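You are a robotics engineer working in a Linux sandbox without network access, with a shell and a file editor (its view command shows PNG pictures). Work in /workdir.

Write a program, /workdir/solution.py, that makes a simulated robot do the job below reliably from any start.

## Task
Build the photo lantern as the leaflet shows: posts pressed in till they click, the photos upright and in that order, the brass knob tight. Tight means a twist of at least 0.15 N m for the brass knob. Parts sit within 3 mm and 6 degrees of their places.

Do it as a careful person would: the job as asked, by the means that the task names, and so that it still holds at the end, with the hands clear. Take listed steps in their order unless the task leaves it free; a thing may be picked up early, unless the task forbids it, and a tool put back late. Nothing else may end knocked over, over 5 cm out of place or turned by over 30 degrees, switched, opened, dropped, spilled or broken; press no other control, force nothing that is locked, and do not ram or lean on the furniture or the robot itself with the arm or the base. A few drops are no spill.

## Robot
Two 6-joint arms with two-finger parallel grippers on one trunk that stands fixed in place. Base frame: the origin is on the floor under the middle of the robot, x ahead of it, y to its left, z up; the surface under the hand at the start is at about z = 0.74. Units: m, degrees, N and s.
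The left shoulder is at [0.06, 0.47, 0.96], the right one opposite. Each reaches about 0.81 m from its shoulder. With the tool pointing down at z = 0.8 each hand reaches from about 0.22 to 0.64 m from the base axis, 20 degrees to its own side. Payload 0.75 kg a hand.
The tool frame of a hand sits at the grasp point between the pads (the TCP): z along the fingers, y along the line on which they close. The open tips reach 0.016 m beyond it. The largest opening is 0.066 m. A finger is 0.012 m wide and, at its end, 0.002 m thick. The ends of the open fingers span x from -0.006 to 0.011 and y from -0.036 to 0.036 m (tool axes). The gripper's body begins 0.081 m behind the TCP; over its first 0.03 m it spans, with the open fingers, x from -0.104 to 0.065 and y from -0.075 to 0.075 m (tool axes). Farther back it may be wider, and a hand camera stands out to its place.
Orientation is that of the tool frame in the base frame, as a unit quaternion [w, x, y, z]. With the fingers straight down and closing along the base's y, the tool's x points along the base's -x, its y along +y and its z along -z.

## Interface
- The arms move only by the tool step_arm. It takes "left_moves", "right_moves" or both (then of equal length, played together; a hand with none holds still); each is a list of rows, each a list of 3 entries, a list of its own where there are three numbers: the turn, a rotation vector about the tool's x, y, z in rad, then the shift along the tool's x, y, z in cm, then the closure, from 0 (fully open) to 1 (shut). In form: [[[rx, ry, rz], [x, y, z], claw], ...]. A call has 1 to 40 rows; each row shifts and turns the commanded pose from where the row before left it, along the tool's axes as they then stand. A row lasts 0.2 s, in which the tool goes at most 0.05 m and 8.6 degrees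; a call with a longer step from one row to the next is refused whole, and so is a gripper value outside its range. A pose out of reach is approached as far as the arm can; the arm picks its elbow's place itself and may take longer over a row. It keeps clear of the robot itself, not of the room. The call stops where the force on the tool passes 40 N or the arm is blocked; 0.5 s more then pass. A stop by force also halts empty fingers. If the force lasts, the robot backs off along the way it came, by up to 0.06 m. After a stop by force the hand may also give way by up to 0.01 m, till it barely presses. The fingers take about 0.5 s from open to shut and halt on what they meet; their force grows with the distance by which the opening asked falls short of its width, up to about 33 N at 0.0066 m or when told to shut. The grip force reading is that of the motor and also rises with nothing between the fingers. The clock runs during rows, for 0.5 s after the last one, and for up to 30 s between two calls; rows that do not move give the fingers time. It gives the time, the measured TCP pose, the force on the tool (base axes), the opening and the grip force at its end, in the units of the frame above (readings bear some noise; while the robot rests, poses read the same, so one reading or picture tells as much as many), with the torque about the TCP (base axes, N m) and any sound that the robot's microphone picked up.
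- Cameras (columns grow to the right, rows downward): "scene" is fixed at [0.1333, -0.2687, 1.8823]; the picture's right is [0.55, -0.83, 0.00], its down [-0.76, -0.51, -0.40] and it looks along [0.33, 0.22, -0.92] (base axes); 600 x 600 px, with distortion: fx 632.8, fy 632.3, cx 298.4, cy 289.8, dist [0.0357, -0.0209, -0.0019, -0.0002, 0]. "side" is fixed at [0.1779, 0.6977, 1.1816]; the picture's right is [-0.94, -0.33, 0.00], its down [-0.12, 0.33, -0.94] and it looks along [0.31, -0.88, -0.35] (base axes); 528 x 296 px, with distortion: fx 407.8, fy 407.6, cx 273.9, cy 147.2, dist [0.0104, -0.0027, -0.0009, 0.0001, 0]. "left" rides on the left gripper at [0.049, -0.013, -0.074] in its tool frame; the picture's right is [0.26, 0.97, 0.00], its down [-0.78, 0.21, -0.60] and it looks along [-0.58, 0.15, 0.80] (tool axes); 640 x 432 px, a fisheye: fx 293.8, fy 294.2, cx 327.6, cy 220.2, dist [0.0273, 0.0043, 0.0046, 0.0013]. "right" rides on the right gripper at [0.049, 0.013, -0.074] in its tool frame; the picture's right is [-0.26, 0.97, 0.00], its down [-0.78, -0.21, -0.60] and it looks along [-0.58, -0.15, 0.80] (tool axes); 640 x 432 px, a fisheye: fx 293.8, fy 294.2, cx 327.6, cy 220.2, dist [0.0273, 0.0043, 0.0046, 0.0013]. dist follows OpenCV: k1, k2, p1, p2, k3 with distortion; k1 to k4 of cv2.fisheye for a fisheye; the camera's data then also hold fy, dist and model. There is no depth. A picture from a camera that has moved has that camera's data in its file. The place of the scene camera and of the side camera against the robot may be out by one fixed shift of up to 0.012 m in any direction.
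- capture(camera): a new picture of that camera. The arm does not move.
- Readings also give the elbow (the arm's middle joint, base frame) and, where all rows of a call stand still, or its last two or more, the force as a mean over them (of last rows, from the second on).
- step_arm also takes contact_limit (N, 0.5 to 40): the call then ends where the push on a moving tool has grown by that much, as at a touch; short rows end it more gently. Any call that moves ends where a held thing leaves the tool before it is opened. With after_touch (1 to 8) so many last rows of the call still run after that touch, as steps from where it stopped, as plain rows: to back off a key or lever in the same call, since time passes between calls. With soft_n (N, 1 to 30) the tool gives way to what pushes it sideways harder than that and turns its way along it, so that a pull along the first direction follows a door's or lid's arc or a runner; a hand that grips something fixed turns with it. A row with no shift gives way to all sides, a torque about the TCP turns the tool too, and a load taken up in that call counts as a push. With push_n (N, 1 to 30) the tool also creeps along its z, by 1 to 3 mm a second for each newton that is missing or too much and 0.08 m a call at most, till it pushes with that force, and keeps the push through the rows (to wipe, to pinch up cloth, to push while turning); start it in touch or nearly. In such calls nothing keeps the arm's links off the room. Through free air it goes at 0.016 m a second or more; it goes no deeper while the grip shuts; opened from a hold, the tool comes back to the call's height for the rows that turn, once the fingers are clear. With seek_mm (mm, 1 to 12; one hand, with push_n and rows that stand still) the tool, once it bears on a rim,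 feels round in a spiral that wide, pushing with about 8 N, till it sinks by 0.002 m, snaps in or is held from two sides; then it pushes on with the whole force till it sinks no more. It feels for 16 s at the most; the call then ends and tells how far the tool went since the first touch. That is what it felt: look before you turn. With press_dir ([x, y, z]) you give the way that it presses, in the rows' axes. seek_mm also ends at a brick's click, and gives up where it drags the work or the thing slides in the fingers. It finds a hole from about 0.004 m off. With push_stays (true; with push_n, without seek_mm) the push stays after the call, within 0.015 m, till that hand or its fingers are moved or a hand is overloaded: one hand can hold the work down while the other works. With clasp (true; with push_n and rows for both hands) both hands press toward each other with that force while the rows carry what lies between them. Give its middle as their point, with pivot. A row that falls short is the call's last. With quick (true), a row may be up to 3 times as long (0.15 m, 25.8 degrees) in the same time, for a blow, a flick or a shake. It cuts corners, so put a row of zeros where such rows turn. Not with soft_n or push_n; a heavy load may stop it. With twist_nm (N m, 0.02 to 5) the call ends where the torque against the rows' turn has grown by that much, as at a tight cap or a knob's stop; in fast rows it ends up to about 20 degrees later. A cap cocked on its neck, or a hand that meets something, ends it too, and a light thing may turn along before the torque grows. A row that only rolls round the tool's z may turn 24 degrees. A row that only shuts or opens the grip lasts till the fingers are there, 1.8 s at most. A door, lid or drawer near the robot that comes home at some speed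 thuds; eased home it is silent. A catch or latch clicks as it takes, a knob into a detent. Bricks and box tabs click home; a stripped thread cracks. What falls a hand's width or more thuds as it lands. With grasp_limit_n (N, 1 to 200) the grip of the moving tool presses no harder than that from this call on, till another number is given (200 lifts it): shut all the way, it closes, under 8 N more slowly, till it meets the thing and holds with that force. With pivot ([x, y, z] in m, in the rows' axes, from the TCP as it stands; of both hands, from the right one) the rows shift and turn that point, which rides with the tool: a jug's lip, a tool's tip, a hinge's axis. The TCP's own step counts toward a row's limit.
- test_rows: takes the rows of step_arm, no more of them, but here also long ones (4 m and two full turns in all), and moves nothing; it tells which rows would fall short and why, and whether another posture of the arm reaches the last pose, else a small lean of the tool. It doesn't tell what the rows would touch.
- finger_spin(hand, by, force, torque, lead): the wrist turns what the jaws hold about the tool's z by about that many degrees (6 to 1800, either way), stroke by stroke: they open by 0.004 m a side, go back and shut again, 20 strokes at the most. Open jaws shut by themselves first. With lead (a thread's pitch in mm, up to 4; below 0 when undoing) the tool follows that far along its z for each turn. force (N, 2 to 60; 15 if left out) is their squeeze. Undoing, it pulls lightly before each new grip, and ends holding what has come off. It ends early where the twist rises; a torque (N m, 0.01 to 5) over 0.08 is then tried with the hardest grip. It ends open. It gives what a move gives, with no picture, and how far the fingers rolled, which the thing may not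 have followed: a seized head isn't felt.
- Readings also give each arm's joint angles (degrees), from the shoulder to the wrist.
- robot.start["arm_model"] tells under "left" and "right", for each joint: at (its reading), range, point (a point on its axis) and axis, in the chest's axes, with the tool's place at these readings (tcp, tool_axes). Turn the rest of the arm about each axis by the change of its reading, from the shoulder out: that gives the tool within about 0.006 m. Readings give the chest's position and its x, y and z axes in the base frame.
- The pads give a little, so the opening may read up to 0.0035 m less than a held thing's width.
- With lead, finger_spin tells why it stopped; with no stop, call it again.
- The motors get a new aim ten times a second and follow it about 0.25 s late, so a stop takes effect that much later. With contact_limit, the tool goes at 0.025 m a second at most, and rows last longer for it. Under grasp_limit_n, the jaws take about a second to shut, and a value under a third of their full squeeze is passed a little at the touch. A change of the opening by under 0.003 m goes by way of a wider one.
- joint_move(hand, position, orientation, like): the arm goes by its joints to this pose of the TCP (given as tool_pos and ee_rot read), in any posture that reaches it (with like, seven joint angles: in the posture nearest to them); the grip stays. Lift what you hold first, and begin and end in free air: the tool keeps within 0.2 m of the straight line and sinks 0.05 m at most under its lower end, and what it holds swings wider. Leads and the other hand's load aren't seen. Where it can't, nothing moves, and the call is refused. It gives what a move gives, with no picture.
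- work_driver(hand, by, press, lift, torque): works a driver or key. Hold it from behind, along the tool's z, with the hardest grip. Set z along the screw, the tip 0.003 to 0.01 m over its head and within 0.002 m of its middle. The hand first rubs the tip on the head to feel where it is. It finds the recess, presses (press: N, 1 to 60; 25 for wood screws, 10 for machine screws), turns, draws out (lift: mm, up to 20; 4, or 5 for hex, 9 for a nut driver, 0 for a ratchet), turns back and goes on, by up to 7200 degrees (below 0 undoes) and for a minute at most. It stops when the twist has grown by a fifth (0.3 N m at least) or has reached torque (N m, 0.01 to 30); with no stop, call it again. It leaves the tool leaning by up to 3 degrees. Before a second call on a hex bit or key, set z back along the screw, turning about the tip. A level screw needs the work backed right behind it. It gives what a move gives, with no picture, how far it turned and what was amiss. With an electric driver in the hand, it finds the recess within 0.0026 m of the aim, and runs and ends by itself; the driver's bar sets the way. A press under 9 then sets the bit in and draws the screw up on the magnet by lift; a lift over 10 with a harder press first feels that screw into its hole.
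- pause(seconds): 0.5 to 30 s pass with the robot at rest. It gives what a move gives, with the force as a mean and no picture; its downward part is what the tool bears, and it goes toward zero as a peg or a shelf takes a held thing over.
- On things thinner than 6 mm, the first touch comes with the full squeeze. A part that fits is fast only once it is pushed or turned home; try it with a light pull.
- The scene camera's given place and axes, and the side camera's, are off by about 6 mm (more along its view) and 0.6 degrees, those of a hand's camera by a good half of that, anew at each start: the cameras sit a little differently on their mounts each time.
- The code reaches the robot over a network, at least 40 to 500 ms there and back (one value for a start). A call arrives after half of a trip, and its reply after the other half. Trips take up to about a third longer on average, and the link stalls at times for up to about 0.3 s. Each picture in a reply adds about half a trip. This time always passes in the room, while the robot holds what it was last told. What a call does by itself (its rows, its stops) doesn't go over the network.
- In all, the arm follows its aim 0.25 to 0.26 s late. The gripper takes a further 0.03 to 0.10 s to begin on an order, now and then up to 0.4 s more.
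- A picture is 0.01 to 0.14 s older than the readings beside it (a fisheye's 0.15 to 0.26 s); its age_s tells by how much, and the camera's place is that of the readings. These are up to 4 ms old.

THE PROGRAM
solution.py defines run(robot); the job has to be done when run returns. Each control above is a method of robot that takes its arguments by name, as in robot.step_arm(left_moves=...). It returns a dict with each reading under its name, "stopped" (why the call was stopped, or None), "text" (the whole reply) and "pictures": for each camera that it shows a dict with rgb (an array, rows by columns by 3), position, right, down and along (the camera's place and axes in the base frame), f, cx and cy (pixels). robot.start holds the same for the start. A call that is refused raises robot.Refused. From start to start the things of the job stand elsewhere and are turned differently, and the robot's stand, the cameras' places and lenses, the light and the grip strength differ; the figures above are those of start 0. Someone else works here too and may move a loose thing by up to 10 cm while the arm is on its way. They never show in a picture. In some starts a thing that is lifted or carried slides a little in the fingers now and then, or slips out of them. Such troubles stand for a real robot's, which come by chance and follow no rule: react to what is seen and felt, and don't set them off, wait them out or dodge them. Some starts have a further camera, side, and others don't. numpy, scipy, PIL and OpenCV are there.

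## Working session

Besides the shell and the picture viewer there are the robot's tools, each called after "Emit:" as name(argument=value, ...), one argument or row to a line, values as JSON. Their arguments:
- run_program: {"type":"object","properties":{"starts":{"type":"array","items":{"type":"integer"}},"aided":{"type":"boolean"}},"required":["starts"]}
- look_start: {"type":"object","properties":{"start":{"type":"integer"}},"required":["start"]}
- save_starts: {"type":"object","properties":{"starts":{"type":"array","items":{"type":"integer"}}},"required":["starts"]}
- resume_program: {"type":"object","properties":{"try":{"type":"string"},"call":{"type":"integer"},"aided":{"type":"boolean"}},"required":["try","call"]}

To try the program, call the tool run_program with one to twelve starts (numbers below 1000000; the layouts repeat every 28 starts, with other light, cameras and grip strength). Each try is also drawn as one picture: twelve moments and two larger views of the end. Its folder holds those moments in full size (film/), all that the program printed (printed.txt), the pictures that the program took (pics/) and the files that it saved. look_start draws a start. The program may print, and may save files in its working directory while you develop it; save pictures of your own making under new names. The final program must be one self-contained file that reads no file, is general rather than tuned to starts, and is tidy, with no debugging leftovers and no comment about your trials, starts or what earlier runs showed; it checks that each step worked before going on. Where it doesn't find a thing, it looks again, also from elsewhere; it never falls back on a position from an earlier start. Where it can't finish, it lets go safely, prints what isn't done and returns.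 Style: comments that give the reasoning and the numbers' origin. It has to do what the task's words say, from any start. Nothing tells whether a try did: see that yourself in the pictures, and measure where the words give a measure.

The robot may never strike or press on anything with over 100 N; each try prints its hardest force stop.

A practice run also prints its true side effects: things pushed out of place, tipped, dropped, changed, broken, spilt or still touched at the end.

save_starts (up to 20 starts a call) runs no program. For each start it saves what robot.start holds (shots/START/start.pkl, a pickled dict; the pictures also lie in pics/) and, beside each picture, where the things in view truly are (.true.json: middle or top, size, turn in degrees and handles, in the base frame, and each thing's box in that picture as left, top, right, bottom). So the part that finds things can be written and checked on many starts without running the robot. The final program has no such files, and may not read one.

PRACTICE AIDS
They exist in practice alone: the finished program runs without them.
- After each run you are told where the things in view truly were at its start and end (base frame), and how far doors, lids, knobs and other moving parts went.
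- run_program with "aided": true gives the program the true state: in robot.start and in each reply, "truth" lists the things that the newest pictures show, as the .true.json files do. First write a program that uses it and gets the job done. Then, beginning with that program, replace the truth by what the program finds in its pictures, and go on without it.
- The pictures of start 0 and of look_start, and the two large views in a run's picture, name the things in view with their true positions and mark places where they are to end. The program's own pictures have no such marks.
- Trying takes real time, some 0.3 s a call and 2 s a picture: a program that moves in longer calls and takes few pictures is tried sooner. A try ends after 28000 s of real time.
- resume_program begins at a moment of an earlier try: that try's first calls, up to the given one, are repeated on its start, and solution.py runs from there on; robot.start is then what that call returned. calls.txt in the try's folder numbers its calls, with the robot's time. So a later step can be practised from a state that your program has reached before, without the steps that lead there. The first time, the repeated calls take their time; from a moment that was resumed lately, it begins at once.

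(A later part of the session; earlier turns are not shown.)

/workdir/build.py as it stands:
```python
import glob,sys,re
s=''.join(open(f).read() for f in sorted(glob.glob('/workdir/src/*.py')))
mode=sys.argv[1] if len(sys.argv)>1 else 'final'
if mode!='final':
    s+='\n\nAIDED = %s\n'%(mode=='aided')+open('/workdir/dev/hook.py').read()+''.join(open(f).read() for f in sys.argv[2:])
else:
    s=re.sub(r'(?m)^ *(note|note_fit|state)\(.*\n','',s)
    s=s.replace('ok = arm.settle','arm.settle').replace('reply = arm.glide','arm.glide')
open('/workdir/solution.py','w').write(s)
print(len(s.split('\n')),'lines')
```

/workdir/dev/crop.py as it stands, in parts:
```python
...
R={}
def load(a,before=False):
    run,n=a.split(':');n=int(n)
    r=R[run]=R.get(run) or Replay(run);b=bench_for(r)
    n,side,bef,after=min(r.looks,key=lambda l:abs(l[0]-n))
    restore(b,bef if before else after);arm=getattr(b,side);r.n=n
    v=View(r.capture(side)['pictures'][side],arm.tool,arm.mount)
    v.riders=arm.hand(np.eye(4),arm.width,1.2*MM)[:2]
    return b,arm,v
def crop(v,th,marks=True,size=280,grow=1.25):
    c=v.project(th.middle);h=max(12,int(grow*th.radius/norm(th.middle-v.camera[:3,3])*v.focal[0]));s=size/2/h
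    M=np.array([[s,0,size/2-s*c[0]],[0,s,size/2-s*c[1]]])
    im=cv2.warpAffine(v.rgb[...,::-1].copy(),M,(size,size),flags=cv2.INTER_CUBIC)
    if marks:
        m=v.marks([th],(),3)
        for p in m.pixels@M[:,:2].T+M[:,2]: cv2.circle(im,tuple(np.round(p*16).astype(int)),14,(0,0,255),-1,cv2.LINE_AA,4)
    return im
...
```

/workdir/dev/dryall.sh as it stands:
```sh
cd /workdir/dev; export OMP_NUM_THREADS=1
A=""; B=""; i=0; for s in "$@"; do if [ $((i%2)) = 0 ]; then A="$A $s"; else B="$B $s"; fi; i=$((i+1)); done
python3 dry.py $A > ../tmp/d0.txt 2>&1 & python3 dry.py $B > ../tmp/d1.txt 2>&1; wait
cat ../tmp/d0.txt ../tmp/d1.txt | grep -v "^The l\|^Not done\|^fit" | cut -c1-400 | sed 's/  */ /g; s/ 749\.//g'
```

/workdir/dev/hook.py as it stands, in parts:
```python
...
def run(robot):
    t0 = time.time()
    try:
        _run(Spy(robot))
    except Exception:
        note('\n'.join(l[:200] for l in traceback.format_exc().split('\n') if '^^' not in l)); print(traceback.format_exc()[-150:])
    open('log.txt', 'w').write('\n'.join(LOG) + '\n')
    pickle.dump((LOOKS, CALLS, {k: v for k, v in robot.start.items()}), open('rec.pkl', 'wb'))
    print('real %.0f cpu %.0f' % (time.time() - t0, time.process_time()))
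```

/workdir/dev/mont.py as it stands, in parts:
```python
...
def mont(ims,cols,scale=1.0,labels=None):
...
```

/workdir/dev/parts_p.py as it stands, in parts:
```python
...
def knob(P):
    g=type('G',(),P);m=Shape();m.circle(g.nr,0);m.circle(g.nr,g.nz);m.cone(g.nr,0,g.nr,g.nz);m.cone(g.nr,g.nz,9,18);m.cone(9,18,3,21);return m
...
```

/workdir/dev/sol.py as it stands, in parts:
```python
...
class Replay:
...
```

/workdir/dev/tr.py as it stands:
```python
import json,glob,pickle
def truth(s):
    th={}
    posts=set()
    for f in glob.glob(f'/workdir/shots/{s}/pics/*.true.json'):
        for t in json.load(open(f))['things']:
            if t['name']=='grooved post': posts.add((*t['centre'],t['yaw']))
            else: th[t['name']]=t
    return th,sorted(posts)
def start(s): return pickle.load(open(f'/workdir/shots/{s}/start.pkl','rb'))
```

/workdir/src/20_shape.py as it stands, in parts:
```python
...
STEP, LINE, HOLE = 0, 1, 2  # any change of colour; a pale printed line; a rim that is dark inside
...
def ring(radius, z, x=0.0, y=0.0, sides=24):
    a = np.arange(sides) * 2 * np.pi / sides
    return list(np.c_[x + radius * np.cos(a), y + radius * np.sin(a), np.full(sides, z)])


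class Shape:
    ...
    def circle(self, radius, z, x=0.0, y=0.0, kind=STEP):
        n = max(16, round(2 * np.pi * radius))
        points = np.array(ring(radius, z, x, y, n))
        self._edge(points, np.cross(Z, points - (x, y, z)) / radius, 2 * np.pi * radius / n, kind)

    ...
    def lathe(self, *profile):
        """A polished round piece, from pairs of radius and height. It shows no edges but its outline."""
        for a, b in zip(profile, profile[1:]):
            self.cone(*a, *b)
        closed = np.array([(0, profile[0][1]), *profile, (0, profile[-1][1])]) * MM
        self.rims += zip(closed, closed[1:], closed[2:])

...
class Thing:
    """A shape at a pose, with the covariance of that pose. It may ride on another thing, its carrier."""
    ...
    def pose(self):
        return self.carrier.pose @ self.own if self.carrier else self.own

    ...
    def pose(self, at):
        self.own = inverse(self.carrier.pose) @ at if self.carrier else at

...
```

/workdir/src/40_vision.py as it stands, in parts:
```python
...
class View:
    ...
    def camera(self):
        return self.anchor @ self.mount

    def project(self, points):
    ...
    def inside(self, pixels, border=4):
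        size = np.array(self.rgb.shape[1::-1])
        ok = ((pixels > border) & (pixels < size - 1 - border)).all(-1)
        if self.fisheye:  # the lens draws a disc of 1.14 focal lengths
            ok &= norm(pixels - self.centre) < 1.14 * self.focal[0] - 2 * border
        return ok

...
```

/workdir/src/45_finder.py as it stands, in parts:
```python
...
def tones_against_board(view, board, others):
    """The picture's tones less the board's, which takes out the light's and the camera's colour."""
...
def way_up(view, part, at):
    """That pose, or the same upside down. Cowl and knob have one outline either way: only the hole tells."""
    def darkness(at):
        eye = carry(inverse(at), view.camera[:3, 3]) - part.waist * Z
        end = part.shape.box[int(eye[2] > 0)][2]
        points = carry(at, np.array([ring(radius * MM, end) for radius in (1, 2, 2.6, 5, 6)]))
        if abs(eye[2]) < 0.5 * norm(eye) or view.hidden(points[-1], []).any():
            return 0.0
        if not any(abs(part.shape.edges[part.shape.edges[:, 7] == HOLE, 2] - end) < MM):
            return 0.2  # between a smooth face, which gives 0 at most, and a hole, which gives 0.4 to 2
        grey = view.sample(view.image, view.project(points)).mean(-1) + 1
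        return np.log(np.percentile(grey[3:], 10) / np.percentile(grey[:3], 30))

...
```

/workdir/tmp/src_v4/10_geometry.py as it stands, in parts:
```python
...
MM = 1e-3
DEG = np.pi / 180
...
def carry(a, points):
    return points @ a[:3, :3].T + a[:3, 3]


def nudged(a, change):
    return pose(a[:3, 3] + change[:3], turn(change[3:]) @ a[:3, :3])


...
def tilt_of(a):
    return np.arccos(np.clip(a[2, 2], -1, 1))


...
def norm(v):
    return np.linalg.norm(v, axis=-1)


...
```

```bash
cd /workdir; export OMP_NUM_THREADS=1; cat dev/dry.py | head -40; bash dev/dryall.sh 20 23 | tail -12; python3 build.py dev tmp/exp.py; sed -i "s/print('real %.0f cpu %.0f' % (time.time() - t0, time.process_time()))/print('real %.0f cpu %.0f MB %d' % (time.time() - t0, time.process_time(), __import__('resource').getrusage(0).ru_maxrss \/ 1024))/" dev/hook.py; python3 build.py dev tmp/exp.py
```

```text
"""Planning dry run on true layouts, without pictures."""
from sol import *
import sol
verbose='-v' in sys.argv
sol.ECHO=verbose;sol.ATTEMPTS=1
Bench.survey=survey_truth
Bench.look=lambda s,a,*k,**kk:None
_in=Arm.__init__
def init(s,r,side):
    _in(s,r,side);s.view=View(r.start['pictures'][side],s.tool,s.mount)
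Arm.__init__=init
_close=Handler.close_on
def close(part,arm):
    arm.robot.hold=part.width-MM;_close(part,arm)
Handler.close_on=staticmethod(close)
_sw=Arm.set_width
def sw(s,w):
    if w: s.robot.hold=0
    _sw(s,w)
Arm.set_width=sw
_sk=Handler.sink
def sk(arm,place,to,push):
    _sk(arm,place,max(to,.001),100)
    if to<0 and arm.load.name=='post': arm.clicked=True
    return to>=0
Handler.sink=staticmethod(sk)
_st=Builder.stroke
Builder.stroke=lambda s,a,g:_st(s,a,g) or s.off_seat(s.knob)[2]<.0045
for n in [int(a) for a in sys.argv[1:] if a!='-v']:
    LOG.clear();r=Fake(n);t0=time.time();b=bench_for(r);b.build()
    o=[]
    for l in LOG:
        w=l.split()
        if w[0] in('SPOT','MOVE','TROUBLE') or (w[0]=='TAKES' and w[1]!='{}') or (w[0]=='place' and float(w[2])>5): o.append(l.replace('array',''))
        if w[0]=='PART' and float(w[-1])>3: o.append(l)
        if w[0]=='BRING' and (float(w[-2])>3 or float(w[-1])): o.append(l)
        if w[0]=='close' and float(w[2])>8: o.append(l.strip().replace('array',''))
        if w[0]=='travel' and float(w[4])<-.003: o.append(l.strip())
    print(n,'t %.0f cpu %.0f'%(r.t,time.time()-t0),' | '.join(o),flush=True)
20 t 610 cpu 37 TAKES {'whi': 6.2} | SPOT 10.63 (([366., -24.]), 0, []) | PART white photo 8.85 | BRING white photo 2.64 0.02
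23 t 683 cpu 53 SPOT 9.27 (([320., -24.]), -14, ['votive']) | MOVE votive [324. -78.] [ 320. -160.] 0 0 | close up 8.1 ('right', ([ 319., -125., 1038.]), 0) | MOVE knob [ 671. -230. 740.] [ 569. -410. 740.] 0 0
2519 lines
2519 lines
```

Emit:
run_program(
  starts=[4,7,16,20,12,25],
  aided=true,
)

```text
start 4: the program ran to its end; ended at 427 s after 190 calls; force stops 0; side effects: none; picture: runs/024_start4/film.png
truly, at the start (base frame, m): weighted lantern base middle [0.38, -0.016, 0.764], turned 157.0 degrees; flameless votive middle [0.55, -0.132, 0.782], turned -4.0 degrees; spring photo middle [0.485, 0.162, 0.799], turned -89.0 degrees; summer photo middle [0.598, 0.289, 0.799], turned -89.0 degrees; autumn photo middle [0.483, 0.287, 0.799], turned -89.0 degrees; winter photo middle [0.6, 0.164, 0.799], turned -89.0 degrees; roof deck middle [0.343, 0.175, 0.78], turned -7.0 degrees; pitched roof middle [0.368, -0.2, 0.766], turned -89.0 degrees; roof cowl middle [0.587, -0.016, 0.755], turned -175.0 degrees; grooved post middle [0.602, -0.111, 0.812], turned -89.0 degrees; grooved post middle [0.603, -0.171, 0.812], turned -89.0 degrees; grooved post middle [0.604, -0.231, 0.812], turned -89.0 degrees; grooved post middle [0.605, -0.291, 0.812], turned -89.0 degrees; brass knob middle [0.359, -0.304, 0.759], turned 119.0 degrees; lantern project board middle [0.465, 0.012, 0.751], turned -89.0 degrees; yellow baby t-shirt middle [0.553, -0.878, 0.765], its own corners (two of the hem, then the upper outer ends) [[0.509, -0.857, 0.746], [0.541, -0.861, 0.747], [0.491, -0.848, 0.748], [0.584, -0.932, 0.746]], the middle of its top edge [0.561, -0.809, 0.747], 28% lying open
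truly, at the end (base frame, m): weighted lantern base middle [0.38, -0.016, 0.764], turned 157.0 degrees; flameless votive middle [0.559, -0.124, 0.782], turned 0.0 degrees; spring photo middle [0.485, 0.162, 0.799], turned -89.0 degrees; summer photo middle [0.598, 0.289, 0.799], turned -89.0 degrees; autumn photo middle [0.483, 0.287, 0.799], turned -89.0 degrees; winter photo middle [0.6, 0.164, 0.799], turned -89.0 degrees; roof deck middle [0.343, 0.175, 0.78], turned -7.0 degrees; pitched roof middle [0.368, -0.2, 0.766], turned -89.0 degrees; roof cowl middle [0.478, -0.301, 0.755], turned 116.0 degrees; grooved post middle [0.602, -0.111, 0.812], turned -89.0 degrees; grooved post middle [0.603, -0.171, 0.812], turned -89.0 degrees; grooved post middle [0.604, -0.231, 0.812], turned -89.0 degrees; grooved post middle [0.605, -0.291, 0.812], turned -89.0 degrees; brass knob middle [0.543, -0.154, 0.759], turned -177.0 degrees; lantern project board middle [0.465, 0.012, 0.751], turned -89.0 degrees
real 618 cpu 113 MB 357

start 7: the program ran to its end; ended at 422 s after 185 calls; force stops 0; side effects: none; picture: runs/024_start7/film.png
truly, at the start (base frame, m): weighted lantern base middle [0.41, 0.006, 0.764], turned -175.0 degrees; flameless votive middle [0.362, -0.152, 0.782], turned -175.0 degrees; spring photo middle [0.442, 0.165, 0.799], turned -90.0 degrees; summer photo middle [0.557, 0.29, 0.799], turned -90.0 degrees; autumn photo middle [0.442, 0.29, 0.799], turned -90.0 degrees; winter photo middle [0.557, 0.165, 0.799], turned -90.0 degrees; roof deck middle [0.339, 0.253, 0.78], turned -151.0 degrees; pitched roof middle [0.349, -0.313, 0.766], turned -112.0 degrees; roof cowl middle [0.279, -0.188, 0.755], turned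 -28.0 degrees; grooved post middle [0.555, -0.11, 0.812], turned -90.0 degrees; grooved post middle [0.555, -0.17, 0.812], turned -90.0 degrees; grooved post middle [0.555, -0.23, 0.812], turned -90.0 degrees; grooved post middle [0.555, -0.29, 0.812], turned -90.0 degrees; brass knob middle [0.51, -0.38, 0.75], turned -132.0 degrees; lantern project board middle [0.42, 0.015, 0.751], turned -90.0 degrees
truly, at the end (base frame, m): weighted lantern base middle [0.41, 0.006, 0.764], turned -175.0 degrees; flameless votive middle [0.362, -0.152, 0.782], turned -175.0 degrees; spring photo middle [0.442, 0.165, 0.799], turned -90.0 degrees; summer photo middle [0.557, 0.29, 0.799], turned -90.0 degrees; autumn photo middle [0.442, 0.29, 0.799], turned -90.0 degrees; winter photo middle [0.557, 0.165, 0.799], turned -90.0 degrees; roof deck middle [0.339, 0.253, 0.78], turned -151.0 degrees; pitched roof middle [0.349, -0.313, 0.766], turned -112.0 degrees; roof cowl middle [0.282, -0.19, 0.755], turned 49.0 degrees; grooved post middle [0.555, -0.11, 0.812], turned -90.0 degrees; grooved post middle [0.555, -0.17, 0.812], turned -90.0 degrees; grooved post middle [0.555, -0.23, 0.812], turned -90.0 degrees; grooved post middle [0.555, -0.29, 0.812], turned -90.0 degrees; brass knob middle [0.358, -0.442, 0.75], turned -7.0 degrees; linen basket middle [0.495, -0.87, 0.757], turned -90.0 degrees; yellow baby t-shirt middle [0.503, -0.878, 0.765], its own corners (two of the hem, then the upper outer ends) [[0.459, -0.857, 0.746], [0.491, -0.861, 0.747], [0.441, -0.848, 0.748], [0.534, -0.932, 0.746]], the middle of its top edge [0.511, -0.809, 0.747], 28% lying open
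real 605 cpu 78 MB 356

start 16: the program ran to its end; ended at 1460 s after 531 calls; force stops 0; side effects: none; picture: runs/024_start16/film.png
truly, at the start (base frame, m): weighted lantern base middle [0.409, -0.101, 0.764], turned 75.0 degrees; flameless votive middle [0.416, -0.304, 0.782], turned -133.0 degrees; spring photo middle [0.442, 0.065, 0.799], turned -90.0 degrees; summer photo middle [0.557, 0.19, 0.799], turned -90.0 degrees; autumn photo middle [0.442, 0.19, 0.799], turned -90.0 degrees; winter photo middle [0.557, 0.065, 0.799], turned -90.0 degrees; roof deck middle [0.345, 0.149, 0.78], turned 40.0 degrees; pitched roof middle [0.308, -0.394, 0.766], turned 105.0 degrees; roof cowl middle [0.278, -0.169, 0.755], turned -13.0 degrees; grooved post middle [0.555, -0.21, 0.812], turned -90.0 degrees; grooved post middle [0.555, -0.27, 0.812], turned -90.0 degrees; grooved post middle [0.555, -0.33, 0.812], turned -90.0 degrees; grooved post middle [0.555, -0.39, 0.812], turned -90.0 degrees; brass knob middle [0.414, -0.389, 0.759], turned 150.0 degrees; lantern project board middle [0.42, -0.085, 0.751], turned -90.0 degrees
truly, at the end (base frame, m): weighted lantern base middle [0.409, -0.101, 0.764], turned 75.0 degrees; flameless votive middle [0.437, -0.369, 0.769], turned -173.0 degrees; spring photo middle [0.442, 0.065, 0.799], turned -90.0 degrees; summer photo middle [0.557, 0.19, 0.799], turned -90.0 degrees; autumn photo middle [0.442, 0.19, 0.799], turned -90.0 degrees; winter photo middle [0.557, 0.065, 0.799], turned -90.0 degrees; roof deck middle [0.345, 0.149, 0.78], turned 40.0 degrees; pitched roof middle [0.308, -0.394, 0.766], turned 105.0 degrees; roof cowl middle [0.286, -0.246, 0.755], turned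 155.0 degrees; grooved post middle [0.557, -0.131, 0.759], turned 55.0 degrees; grooved post middle [0.565, -0.286, 0.814], turned -91.0 degrees; grooved post middle [0.555, -0.33, 0.812], turned -89.0 degrees; grooved post middle [0.555, -0.39, 0.812], turned -91.0 degrees; brass knob middle [0.522, -0.509, 0.75], turned 134.0 degrees
real 2106 cpu 591 MB 392

start 20: the program ran to its end; ended at 730 s after 313 calls; force stops 0; side effects: none; picture: runs/024_start20/film.png
truly, at the start (base frame, m): weighted lantern base middle [0.383, -0.056, 0.764], turned -64.0 degrees; flameless votive middle [0.539, -0.386, 0.782], turned -40.0 degrees; spring photo middle [0.492, 0.065, 0.799], turned -90.0 degrees; summer photo middle [0.607, 0.19, 0.799], turned -90.0 degrees; autumn photo middle [0.492, 0.19, 0.799], turned -90.0 degrees; winter photo middle [0.607, 0.065, 0.799], turned -90.0 degrees; roof deck middle [0.403, 0.163, 0.78], turned -19.0 degrees; pitched roof middle [0.361, -0.226, 0.766], turned -92.0 degrees; roof cowl middle [0.464, -0.281, 0.755], turned -7.0 degrees; grooved post middle [0.605, -0.21, 0.812], turned -90.0 degrees; grooved post middle [0.605, -0.27, 0.812], turned -90.0 degrees; grooved post middle [0.605, -0.33, 0.812], turned -90.0 degrees; grooved post middle [0.605, -0.39, 0.812], turned -90.0 degrees; brass knob middle [0.304, -0.34, 0.759], turned 155.0 degrees; yellow baby t-shirt middle [0.553, -0.978, 0.765], its own corners (two of the hem, then the upper outer ends) [[0.509, -0.957, 0.746], [0.541, -0.961, 0.747], [0.491, -0.948, 0.748], [0.584, -1.032, 0.746]], the middle of its top edge [0.561, -0.909, 0.747], 28% lying open; linen basket middle [0.545, -0.97, 0.757], turned -90.0 degrees
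truly, at the end (base frame, m): weighted lantern base middle [0.383, -0.056, 0.764], turned -64.0 degrees; flameless votive middle [0.539, -0.386, 0.782], turned -40.0 degrees; spring photo middle [0.492, 0.065, 0.799], turned -90.0 degrees; summer photo middle [0.607, 0.19, 0.799], turned -90.0 degrees; autumn photo middle [0.492, 0.19, 0.799], turned -90.0 degrees; winter photo middle [0.607, 0.065, 0.799], turned -90.0 degrees; roof deck middle [0.403, 0.163, 0.78], turned -19.0 degrees; pitched roof middle [0.361, -0.226, 0.766], turned -92.0 degrees; roof cowl middle [0.419, -0.561, 0.746], turned -114.0 degrees; grooved post middle [0.605, -0.21, 0.812], turned -90.0 degrees; grooved post middle [0.605, -0.27, 0.812], turned -90.0 degrees; grooved post middle [0.605, -0.33, 0.812], turned -90.0 degrees; grooved post middle [0.605, -0.39, 0.812], turned -90.0 degrees; brass knob middle [0.546, -0.51, 0.75], turned 92.0 degrees; linen basket middle [0.545, -0.97, 0.757], turned -90.0 degrees; yellow baby t-shirt middle [0.553, -0.978, 0.765], its own corners (two of the hem, then the upper outer ends) [[0.509, -0.957, 0.746], [0.541, -0.961, 0.747], [0.491, -0.948, 0.748], [0.584, -1.032, 0.746]], the middle of its top edge [0.561, -0.909, 0.747], 28% lying open
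real 1044 cpu 145 MB 368

start 12: the program ran to its end; ended at 750 s after 303 calls; force stops 0; side effects: none; picture: runs/024_start12/film.png
truly, at the start (base frame, m): weighted lantern base middle [0.46, 0.065, 0.764], turned -90.0 degrees; flameless votive middle [0.423, -0.166, 0.782], turned -85.0 degrees; spring photo middle [0.442, 0.215, 0.799], turned -90.0 degrees; summer photo middle [0.557, 0.34, 0.799], turned -90.0 degrees; autumn photo middle [0.442, 0.34, 0.799], turned -90.0 degrees; winter photo middle [0.557, 0.215, 0.799], turned -90.0 degrees; roof deck middle [0.363, 0.311, 0.78], turned 97.0 degrees; pitched roof middle [0.318, -0.209, 0.766], turned 180.0 degrees; roof cowl middle [0.348, 0.132, 0.755], turned -152.0 degrees; grooved post middle [0.555, -0.06, 0.812], turned -90.0 degrees; grooved post middle [0.555, -0.12, 0.812], turned -90.0 degrees; grooved post middle [0.555, -0.18, 0.812], turned -90.0 degrees; grooved post middle [0.555, -0.24, 0.812], turned -90.0 degrees; brass knob middle [0.34, -0.064, 0.759], turned -178.0 degrees; lantern project board middle [0.42, 0.065, 0.751], turned -90.0 degrees
truly, at the end (base frame, m): weighted lantern base middle [0.46, 0.065, 0.764], turned -90.0 degrees; flameless votive middle [0.494, -0.227, 0.782], turned -85.0 degrees; spring photo middle [0.442, 0.215, 0.799], turned -90.0 degrees; summer photo middle [0.557, 0.34, 0.799], turned -90.0 degrees; autumn photo middle [0.442, 0.34, 0.799], turned -90.0 degrees; winter photo middle [0.557, 0.215, 0.799], turned -90.0 degrees; roof deck middle [0.363, 0.311, 0.78], turned 97.0 degrees; pitched roof middle [0.318, -0.209, 0.766], turned 179.0 degrees; roof cowl middle [0.275, 0.226, 0.755], turned 142.0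 degrees; grooved post middle [0.555, -0.06, 0.812], turned -90.0 degrees; grooved post middle [0.555, -0.12, 0.812], turned -90.0 degrees; grooved post middle [0.555, -0.18, 0.812], turned -90.0 degrees; grooved post middle [0.555, -0.24, 0.812], turned -90.0 degrees; brass knob middle [0.292, -0.03, 0.761], turned -141.0 degrees; yellow baby t-shirt middle [0.503, -0.828, 0.765], its own corners (two of the hem, then the upper outer ends) [[0.459, -0.807, 0.746], [0.491, -0.811, 0.747], [0.441, -0.798, 0.748], [0.534, -0.882, 0.746]], the middle of its top edge [0.511, -0.759, 0.747], 28% lying open; linen basket middle [0.495, -0.82, 0.757], turned -90.0 degrees
real 1061 cpu 179 MB 362

start 25: the program ran to its end; ended at 631 s after 175 calls; force stops 0; side effects: none; picture: runs/024_start25/film.png
truly, at the start (base frame, m): weighted lantern base middle [0.505, 0.013, 0.764], turned -19.0 degrees; flameless votive middle [0.283, -0.291, 0.782], turned -174.0 degrees; spring photo middle [0.442, 0.165, 0.799], turned -90.0 degrees; summer photo middle [0.557, 0.29, 0.799], turned -90.0 degrees; autumn photo middle [0.442, 0.29, 0.799], turned -90.0 degrees; winter photo middle [0.557, 0.165, 0.799], turned -90.0 degrees; roof deck middle [0.354, 0.345, 0.78], turned -6.0 degrees; pitched roof middle [0.34, -0.198, 0.766], turned -90.0 degrees; roof cowl middle [0.343, 0.077, 0.755], turned -122.0 degrees; grooved post middle [0.555, -0.11, 0.812], turned -90.0 degrees; grooved post middle [0.555, -0.17, 0.812], turned -90.0 degrees; grooved post middle [0.555, -0.23, 0.812], turned -90.0 degrees; grooved post middle [0.555, -0.29, 0.812], turned -90.0 degrees; brass knob middle [0.283, -0.01, 0.759], turned 92.0 degrees; yellow baby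 t-shirt middle [0.503, -0.878, 0.765], its own corners (two of the hem, then the upper outer ends) [[0.459, -0.857, 0.746], [0.491, -0.861, 0.747], [0.441, -0.848, 0.748], [0.534, -0.932, 0.746]], the middle of its top edge [0.511, -0.809, 0.747], 28% lying open; linen basket middle [0.495, -0.87, 0.757], turned -90.0 degrees
truly, at the end (base frame, m): weighted lantern base middle [0.505, 0.013, 0.764], turned -20.0 degrees; flameless votive middle [0.283, -0.291, 0.782], turned -175.0 degrees; spring photo middle [0.442, 0.165, 0.799], turned -90.0 degrees; summer photo middle [0.557, 0.29, 0.799], turned -90.0 degrees; autumn photo middle [0.442, 0.29, 0.799], turned -90.0 degrees; winter photo middle [0.557, 0.165, 0.799], turned -90.0 degrees; roof deck middle [0.354, 0.345, 0.78], turned -7.0 degrees; pitched roof middle [0.34, -0.198, 0.766], turned -90.0 degrees; roof cowl middle [0.288, -0.044, 0.755], turned 169.0 degrees; grooved post middle [0.555, -0.11, 0.812], turned -90.0 degrees; grooved post middle [0.555, -0.17, 0.812], turned -90.0 degrees; grooved post middle [0.555, -0.23, 0.812], turned -90.0 degrees; grooved post middle [0.555, -0.29, 0.812], turned -90.0 degrees; brass knob middle [0.491, -0.481, 0.75], turned 71.0 degrees; linen basket middle [0.495, -0.87, 0.757], turned -90.0 degrees; yellow baby t-shirt middle [0.503, -0.878, 0.765], its own corners (two of the hem, then the upper outer ends) [[0.459, -0.857, 0.746], [0.491, -0.861, 0.747], [0.441, -0.848, 0.748], [0.534, -0.932, 0.746]], the middle of its top edge [0.511, -0.809, 0.747], 28% lying open
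real 1077 cpu 424 MB 355
```

```bash
cd /workdir; cat > dev/brief.sh <<'EOF'
grep -E "TRUTH|TROUBLE|MOVE|close [a-z]+ \[|Error|line " $1/log.txt | sed 's/array//g; s/np.float64//g; s/  */ /g; s/[][(),]//g; s/\. / /g; s/0\././g; s/TRUTH/T/; s/MOVE \([a-z]*\).* \([0-9]* [0-9]*\)$/MOVE \2/; s/ close [a-z]*[^{]*//; s/ False//; s/\.0: /0:/g; s/TROUBLE/!/; s/the //; s/  */ /g' | cut -c1-60 | uniq | tr '\n' ';' | cut -c1-${2:-1800}; echo
EOF
for n in 4 7 16 20 12 25; do echo "== $n"; bash dev/brief.sh runs/024_start$n 1300; done
```

```text
== 4
! in set-up knob isn't where it was;T knob .422 -.282 .759 0 417 -268 759 0;{0:.63};{0:.6};T cowl .355 -.428 .746 0 352 -414 746 0;{0:.45};{90:.33 0:.41};T knob .537 -.161 .759 180 533 -146 758 180;MOVE 180 90;! 85 knob isn't where it was;T knob .537 -.161 .759 180 534 -144 758 180 True;{10:.36 0:.45};{90:.33 0:.4};T knob .537 -.161 .759 180 533 -146 758 180;MOVE 180 90;! 109 knob can't be brought there as it is held;T knob .537 -.161 .787 180 531 -148 788 172;T knob .543 -.153 .759 180 539 -137 758 180;MOVE 180 90;! 129 knob isn't where it was;T knob .543 -.153 .759 180 539 -137 758 180 True;{10:.36 90:.36 0:.44};{0:.41};T knob .543 -.153 .759 180 539 -138 758 180;MOVE 180 90;! 151 knob can't be brought there as it is held;T knob .543 -.154 .786 180 538 -140 786 171;{0:.69};{0:.67};T cowl .478 -.301 .755 0 475 -287 754 0;! in set-up no hand can bring knob there;T knob .543 -.154 .759 180 355 -424 740 173;! 184 knob has fallen over and can't be stood up;T knob .543 -.154 .759 180 355 -424 740 173;! 186 knob has fallen over and can't be stood up;T knob .543 -.154 .759 180 355 -424 740 173;! 188 knob has fallen over and can't be stood up;T knob .543 -.154 .759 180 355 -424 740 173;! 190 knob has fallen over and can't be stood up;T knob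 .543 -.154 .759 180 355 -424 740 173;

== 7
{90:.44};{90:.56 0:.48};T knob .45 -.128 .762 94 457 -130 762 90;MOVE 90 0;T knob .37 -.486 .75 0 378 -488 750 0;! in set-up out of reach;! 82 out of reach;T cowl .407 -.17 .809 78 415 -173 813 78;! 84 out of reach;T cowl .408 -.169 .834 77 416 -171 838 77;! 86 out of reach;T cowl .407 -.17 .858 75 415 -173 862 76;! 88 out of reach;T cowl .408 -.169 .877 74 415 -172 880 74;! in set-up fingers didn't;{0:.51};{90:.44 0:.54};T knob .364 -.464 .75 0 373 -466 751 0;! in set-up out of reach;! 141 out of reach;T cowl .399 -.178 .814 80 407 -180 813 81;! 143 out of reach;T cowl .399 -.177 .838 79 407 -180 837 79;! 145 out of reach;T cowl .399 -.177 .857 77 408 -179 856 78;! 147 out of reach;T cowl .4 -.176 .871 76 409 -178 870 77;! in set-up fingers didn't;{90:.39 0:.47};{90:.43 0:.53};T knob .358 -.442 .75 0 367 -444 751 0;

== 16
{80:.37 90:.46};{90:.48};T knob .447 -.247 .762 94 445 -242 762 90;MOVE 90 90;! 118 knob has fallen over and can't be stood up;T knob .405 -.223 .762 94 403 -218 762 90;{90:.37};{90:.51};T knob .405 -.223 .762 94 403 -218 762 90;MOVE 90 90;MOVE 90 0;T knob .52 -.513 .75 0 519 -507 751 0;{0:.67};{0:.69};T cowl .453 -.3 .755 180 452 -297 753 180;! 216 cowl has fallen over and can't be stood up;T cowl .453 -.3 .755 180 452 -297 753 180;{0:.2 10:.21 80:.24};{0:.27};{90:.71};{90:.59};{0:.35 10:.32};{0:.31 10:.34};{10:.1 0:.1};{0:.19 20:.18};{10:.31 0:.27};{20:.04};{10:.07};{0:.03};{10:.11 90:.11 0:.12};{0:.24};{0:.16};{100:.16};{0:.4};{0:.34};T cowl .453 -.3 .755 180 451 -296 753 180;! 300 cowl has fallen over and can't be stood up;T cowl .453 -.3 .755 180 451 -296 753 180;! 302 cowl has fallen over and can't be stood up;T cowl .453 -.3 .755 180 451 -296 753 180;! 304 cowl has fallen over and can't be stood up;T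 cowl .453 -.3 .755 180 451 -296 753 180;{170:.25 90:.31 0:.27 10:.31};{90:.36 10:.31};T knob .317 -.22 .761 143 317 -213 762 90;MOVE 90 90;MOVE 90 0;! 369 knob isn't where it was;T knob .306 -.21 .761 142 306 -205 762 90 True;{70:.29 90:.32 10:.33 0:.36};{90:.4 0:.35 80:.35 20:.38};T knob .306 -.21 .761 142 304 -207 762 90;MOVE 90 0;! 387 knob isn't where it was;T knob .306 -.

== 20
{90:.45 80:.4};{90:.49};T knob .45 -.611 .753 94 442 -616 752 90;MOVE 90 0;T knob .422 -.408 .759 0 415 -414 760 0;! in set-up stopped in row 18 right hand: held thing left th;{0:.64};{0:.59};T cowl .403 -.462 .746 0 397 -469 745 0;{90:.47};{90:.49};T knob .516 -.343 .762 94 510 -350 762 90;MOVE 90 90;MOVE 90 0;T knob .543 -.518 .75 0 536 -524 751 0;{90:.42};{90:.45};T cowl .385 -.349 .774 92 380 -354 774 90;MOVE 90 0;T cowl .419 -.561 .746 0 412 -565 746 0;{90:.53};{90:.54};T knob .414 -.385 .762 94 408 -392 762 90;MOVE 90 90;! 287 knob lies the other way up;T knob .402 -.375 .762 94 394 -383 762 90;MOVE 90 0;T knob .546 -.51 .75 180 541 -513 751 0;

== 12
{80:.35 90:.43};{90:.47 0:.39};T knob .455 .469 .753 94 454 471 753 90;MOVE 90 0;! 44 out of reach;T knob .455 .469 .753 94 454 471 753 90;MOVE 90 0;T knob .496 .491 .75 0 495 493 750 0;{0:.7};{0:.69};T cowl .268 .039 .755 0 269 40 755 0;{80:.43 0:.42 90:.5};{90:.56};T knob .289 .174 .762 94 289 175 762 90;MOVE 90 0;T knob .495 .493 .75 0 493 495 750 0;{0:.67};{0:.63};T cowl .275 .226 .755 0 275 227 755 0;{90:.53};T knob .307 .097 .762 94 307 99 762 90;MOVE 90 0;! 233 stopped in row 1 right hand: held thing left the tool;;T knob .292 -.03 .761 143 273 17 788 0;{80:.26 70:.26 0:.32 90:.28 10:.29};{90:.28 0:.29};{90:.27 80:.29 170:.26 0:.3};{90:.27 0:.29};{90:.27 80:.27 170:.26 0:.31 10:.27};{90:.28 0:.28};{80:.28 90:.29 0:.31 170:.27};{90:.28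 0:.28};{80:.25 100:.26 0:.31 90:.27 170:.27 70:.28};{90:.26 80:.23 0:.27 70:.23};{80:.26 90:.27 0:.31 170:.27};{90:.27 0:.29};T knob .292 -.03 .761 143 292 -29 758 0;

== 25
{90:.42 80:.4};{90:.41 0:.33 80:.38};T knob .382 -.389 .753 79 378 -370 753 90;MOVE 90 0;T knob .472 -.411 .75 0 466 -392 751 0;{0:.66};{0:.6};T cowl .356 -.38 .746 180 350 -361 744 179;! 93 cowl has fallen over and can't be stood up;T cowl .356 -.38 .746 180 350 -361 744 179;! 95 cowl has fallen over and can't be stood up;T cowl .356 -.38 .746 180 350 -361 744 179;! 97 cowl has fallen over and can't be stood up;T cowl .356 -.38 .746 180 350 -361 744 179;! 99 cowl has fallen over and can't be stood up;T cowl .356 -.38 .746 180 350 -361 744 179;! in set-up stopped in row 8 right hand: held thing left the;{0:.45 90:.37};{90:.44 0:.51};T knob .473 -.41 .75 0 467 -392 750 0;{0:.6};{0:.57};T cowl .288 -.044 .755 180 285 -24 753 180;! 155 cowl has fallen over and can't be stood up;T cowl .288 -.044 .755 180 285 -24 753 180;! 157 cowl has fallen over and can't be stood up;T cowl .288 -.044 .755 180 285 -24 753 180;! 159 cowl has fallen over and can't be stood up;T cowl .288 -.044 .755 180 285 -24 753 180;! 161 cowl has fallen over and can't be stood up;T cowl .288 -.044 .755 180 285 -24 753 180;! in set-up knob isn't where it was;{10:.36 0:.45 90:.37};{0:.53};T knob .491 -.481 .75 0 485 -463 750 0;
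```

```bash
cd /workdir/dev; export OMP_NUM_THREADS=1; python3 - <<'EOF'
from sol import *
for run,ns in (('024_start7',(82,84)),('024_start12',(44,))):
    r=Replay(run)
    for n in sorted(r.calls):
        c=r.calls[n]
        if 'out of reach' in c[3]['text'] and n<=ns[0]:
            side='left' if 'left_moves' in c[2] else 'right'
            print(n,[l for l in c[3]['text'].split('\n') if 'reach' in l],c[3][side+'_joint angles'],c[3][side+'_tool_pos'])
r=Replay('024_start16');last=None
for n in sorted(r.calls):
    t=r.calls[n][3].get('truth')
    if t:
        now={x['name'][-6:]:np.round(x['centre'],2).tolist() for x in t if 'votive' in x['name'] or ('post' in x['name'] and x['centre'][2]<.8)}
        if now and now!=last: print(n,now);last=now
    if n>260: break
EOF
grep -E "^ *#(1[0-9][0-9]|20[0-9]) t|TAKE|TROUBLE|MOVE|BRING" ../runs/024_start16/log.txt | sed -n 1,32p | sed 's/array//g; s/look \(.\) \[[^]]*\] \[[^]]*\]/\1/; s/  */ /g' | cut -c1-90; grep -h darkness ../runs/024_start20/log.txt | tail -14 | sed 's/   darkness//' | tr '\n' ' '
```

```text
80 ['right hand out of reach, approached as far as the arm can: row 22 (row 22: joint 2, 5 at its end (1 is at the shoulder); short by 0.009 m and 2.0 degrees)'] [39.9, 70.3, 0.0, 23.8, 0.4, 125.3, -1.2] [0.4238, -0.1645, 0.8297]
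82 ['right hand out of reach, approached as far as the arm can: row 6 (row 6: joint 5 at its end (1 is at the shoulder); short by 0.005 m and 0.0 degrees)'] [39.9, 69.6, 0.0, 25.7, 0.5, 125.3, -1.2] [0.4204, -0.1674, 0.829]
44 ["left hand out of reach, approached as far as the arm can: row 30 (row 30: the arm would meet the robot's body; short by 0.003 m and 7.0 degrees)"] [27.0, -46.8, 0.0, 162.9, -37.3, 47.1, -99.0] [0.2449, 0.4753, 0.9124]
1 {'votive': [0.42, -0.3, 0.78]}
37 {'votive': [0.42, -0.3, 0.78], 'd post': [0.56, -0.13, 0.76]}
202 {'votive': [0.44, -0.37, 0.77], 'd post': [0.56, -0.13, 0.76]}
TAKE knob ('right', 55) 15
MOVE knob [ 436. -247. 762.] [ 393. -230. 762.] 90 90
TAKE knob ('right', 90) 44
BRING knob 0.0 0.0
MOVE knob [ 399. -230. 762.] [ 393. -230. 762.] 90 90
TAKE knob ('right', 90) 72
BRING knob 0.01 0.0
MOVE knob [ 397. -230. 762.] [ 393. -230. 762.] 90 90
TAKE knob ('right', 90) 94
 #105 t221 r KNO=0.58/55 0.64 1.0s SLID [0.5 0.4 0.2] [-0. 8.2 -0. ]
BRING knob 0.01 0.0
 #108 t225 r KNO=0.56/55 0.66 0.9s seen [-0.1 0. 0.4] [0. 0.6 0.3]
 #117 t238 r 0.63 KNO=0.48/53 1.0s
TROUBLE 118 the knob has fallen over and can't be stood up
 #125 t260 r 0.63 0.1s
 #128 t273 r 0.65 0.1s
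MOVE knob [ 396. -226. 762.] [ 393. -230. 762.] 90 90
TAKE knob ('right', 90) 129
 #131 t287 r 0.66 KNO=0.49/48 0.9s
 #134 t291 r 0.63 KNO=0.43/63 0.9s
 #142 t302 r KNO=0.44/45 0.67 0.9s seen [-0.5 -0.5 -0.9] [0. 0.5 0.1]
BRING knob 0.0 0.0
 #145 t305 r KNO=0.58/55 0.67 0.9s SLID [ 0.3 -0.2 0.8] [0. 7.6 0.2]
 #158 t323 r 0.66 KNO=0.47/51 1.0s
MOVE knob [ 395. -229. 762.] [ 519. -505. 740.] 90 0
TAKE knob ('right', 50) 159
 #161 t330 r 0.67 pos:0.33/36 POS=0.40/36 KNO=0.64/46 1.1s
 #166 t337 r 0.66 KNO=0.46/55 1.0s
 #173 t347 r KNO=0.57/39 0.72 1.0s seen [-0.2 0. -0.6] [-0. -0. 0.]
BRING knob 0.26 0.0
 #176 t357 r KNO=0.59/41 0.64 1.1s SLID [-0.2 0. 0.1] [ 0.7 -8.7 -0.6]
 #187 t373 r 0.62 KNO=0.66/48 1.1s
 [(90, 0.26), (90, -0.41)]  [(90, 0.0), (90, 0.0)]  [(90, 0.0), (90, 0.0)]  [(0, 0.0), (180, 0.0)]  [(0, 0.0), (180, 0.0)]  [(0, 0.0), (180, 0.0)]  [(90, 0.0), (90, 0.0)]  [(90, 0.55), (90, 0.2)]  [(90, 0.0), (90, 0.0)]  [(90, 0.0), (90, 0.0)]  [(90, -0.11), (90, 0.2)]  [(90, 0.0), (90, 0.0)]  [(90, 0.0), (90, 0.0)]  [(0, 0.0), (180, 0.0)] 
```

```bash
cd /workdir/dev; export OMP_NUM_THREADS=1; grep -B12 "TROUBLE 233" ../runs/024_start12/log.txt | grep -v travel | sed 's/array//g; s/look \(.\) \[[^]]*\] \[[^]]*\]/\1/; s/  */ /g' | cut -c1-110;  grep -B3 -E "TROUBLE (85|109)" ../runs/024_start4/log.txt | grep -v travel | sed 's/array//g; s/look \(.\) \[[^]]*\] \[[^]]*\]/\1/; s/  */ /g' | cut -c1-110; python3 crop.py knob 024_start20:{286,292} 024_start4:{80,84,102,108} 024_start12:{222,226,231,245} draw
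```

```text
TAKE knob ('right', 50) 214
 darkness [(90, 0.0), (90, 0.0)]
 #218 t514 r 0.59 KNO=0.54/44 1.2s
 darkness [(90, 0.0), (90, 0.0)]
 #222 t519 r 0.61 KNO=0.42/55 1.0s
 width 0.0246
 #228 t527 r KNO=0.66/41 0.62 1.1s SLID [-1. -0.6 -0.1] [ 0.4 -9.5 -0.4]
BRING knob 0.19 0.0
 #231 t537 r KNO=0.06/29 0.61 1.3s seen [0. 0. 0.] [0. 0. 0.]
TROUBLE 233 stopped in row 1 (right hand): the held thing left the tool; the commanded pose is now the measure
 darkness [(180, 0.0), (0, 0.0)]
 #80 t202 r 0.61 kno:0.26/47 KNO=0.26/46 1.0s
 #84 t207 r 0.61 kno:0.20/58 KNO=0.20/58 0.9s
TROUBLE 85 the knob isn't where it was
--
 width 0.0248
 #108 t264 r KNO=0.50/55 0.63 1.0s SLID [ 1.5 0.2 -6.6] [ 0.3 -7.7 -0.3]
BRING knob inf None
TROUBLE 109 the knob can't be brought there as it is held
```

View /workdir/tmp/a.png

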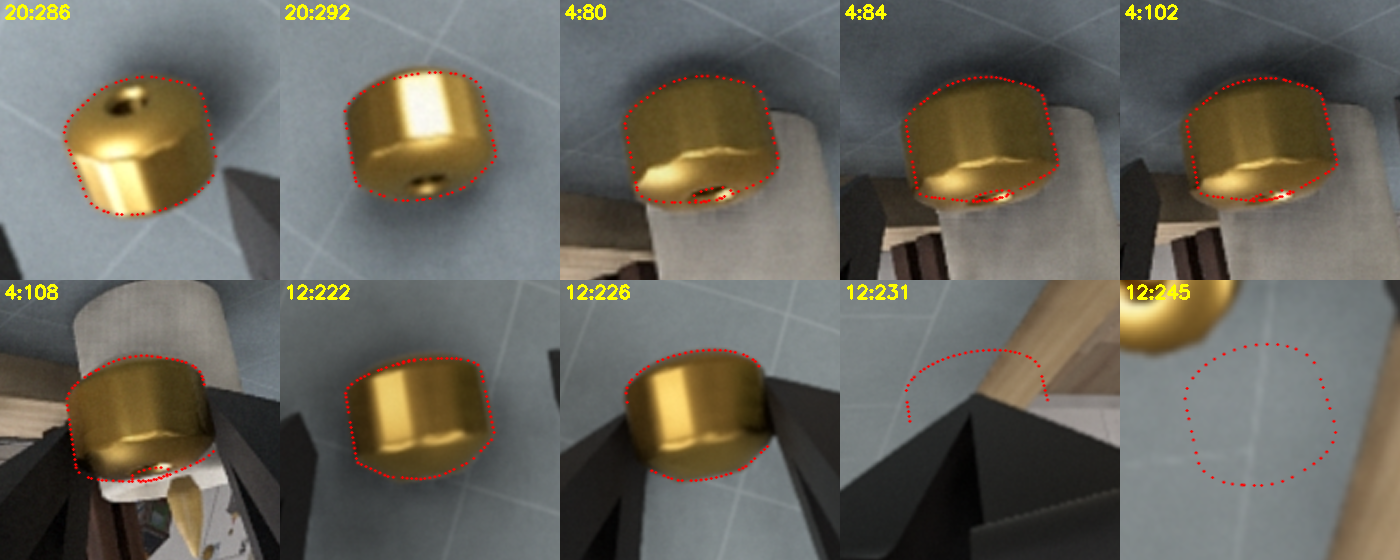

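```bash
cd /workdir/dev; export OMP_NUM_THREADS=1; cat > kprof3.py <<'EOF'
from crop import *
from scipy.optimize import least_squares
U=np.array(ring(1,0,sides=32))[:,:2];eps={}
for s in (4,7,16,20,12,25):
    run='024_start%d'%s;r=R[run]=Replay(run)
    for n,side,bef,aft in r.looks:
        t=[x for x in r.calls[n+1][3].get('truth',[]) if 'knob' in x['name']]
        if not t or not .757<t[0]['centre'][2]<.764 or any(a['load'] is not None for a in aft['arms']): continue
        t=t[0];A=aft['arms'][side=='left']
        if norm((A['tool']@A['mount'])[:3,3]-t['centre'])>.22: continue
        b,arm,v=load('%s:%d'%(run,n));c=v.project(np.array(t['centre']));h=int(.045/norm(t['centre']-v.camera[:3,3])*v.focal[0]);k=3
        if not v.inside(c,40):continue
        M=np.array([[k,0,k*h-k*c[0]],[0,k,k*h-k*c[1]]]);im=cv2.warpAffine(v.image,M,(2*k*h,)*2,flags=cv2.INTER_CUBIC).clip(0,255)
        w=cv2.warpAffine(tones_against_board(v,b.board,b.parts),M,(2*k*h,)*2)
        m=((w[...,1]>.36)|(im.min(-1)>215)).astype(np.uint8);_,lab=cv2.connectedComponents(m)
        g=(w[...,2]>.15)&(m>0)
        if g.sum()<300: continue
        m=lab==np.bincount(lab[g]).argmax();area=m.sum()/k/k/(v.focal[0]/norm(t['centre']-v.camera[:3,3]))**2*1e6
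        rim=(cv2.dilate(m.astype(np.uint8),np.ones((15,15)))>0)&~m
        if not 330<area<680 or (w[rim][:,0]<-1.0).mean()>.12 or (w[m][:,2]<.05).mean()>.15: continue
        pts=(np.argwhere(m)[:,::-1]-k*h)/k+c
        e=eps.setdefault((s,*t['centre'],t.get('tilt')),[None,[]]);e[1].append((v,(pts@U.T).max(0),n))
        if not b.knob.lost and norm(b.knob.middle-t['centre'])<.03 and abs(tilt_of(b.knob.pose)/DEG-(t.get('tilt') or 0))<10: e[0]=b.knob.pose
    R.clear()
eps=[(k,*e) for k,e in eps.items() if e[0] is not None and len(e[1])>1 and (k[0],k[1])!=(20,.402)]
print([(k[0],k[4],len(o)) for k,_,o in eps])
def prof(p): return (p[7],0),(p[0],p[1]),(p[2],p[3]),(8,p[4]),(3,p[5])
def poses(x): return [nudged(at@pose(.0105*Z),x[8+6*i:14+6*i]*np.r_[[MM]*3,[DEG]*3])@pose(-.0105*Z) for i,(k,at,o) in enumerate(eps)]
def res(x):
    P=np.concatenate([ring(r,z,sides=36) for r,z in prof(x)])*MM;out=[(x[5]-21)*3,(x[0]-12.8)*10,(x[7]-6)*.5]
    for T,(k,at,obs) in zip(poses(x),eps):
        for v,h,n in obs:
            e=(v.project(carry(T,P))@U.T).max(0)+x[6]-h;out+=list(e-.7*U@(e@U)/16)
        out+=[(carry(T,.0105*Z)[2]/MM-749-(12.5 if k[4]==94 else 10.5))*3]+([(tilt_of(T)/DEG-94)*2] if k[4]==94 else list(T[:2,2]/DEG*3))
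    return np.r_[out,x[8:]*.01]
f=least_squares(res,np.r_[12.8,3,12,16,18.7,21,0,6,np.zeros(6*len(eps))],loss='soft_l1',max_nfev=15)
print(f.x[:8],np.median(abs(f.fun)))
s=Shape();s.lathe(*prof(f.x));s.circle(3.4,0,kind=HOLE);ims=[];lab=[]
for T,(k,at,obs) in zip(poses(f.x),eps):
    for v,h,n in obs[-3:]: ims.append(crop(v,Thing('k',s,T),size=175));lab.append('%d:%d'%(k[0],n))
cv2.imwrite('/workdir/tmp/a.png',mont(ims[:32],8,1,lab[:32]))
EOF
time python3 kprof3.py
```

```text
[(4, 0, 3), (4, 180, 3), (16, 0, 2), (16, 94, 3), (16, 94, 3), (16, 94, 3), (16, 94, 3), (16, 94, 3), (20, 0, 5), (20, 94, 4), (20, 94, 3), (20, 94, 4), (12, 94, 4), (12, 94, 4)]
[13.04  2.86 12.82 15.42 19.33 20.86 -0.57  9.6 ] 0.2982107825111122
real	0m15.927s
user	0m15.479s
sys	0m0.404s
```

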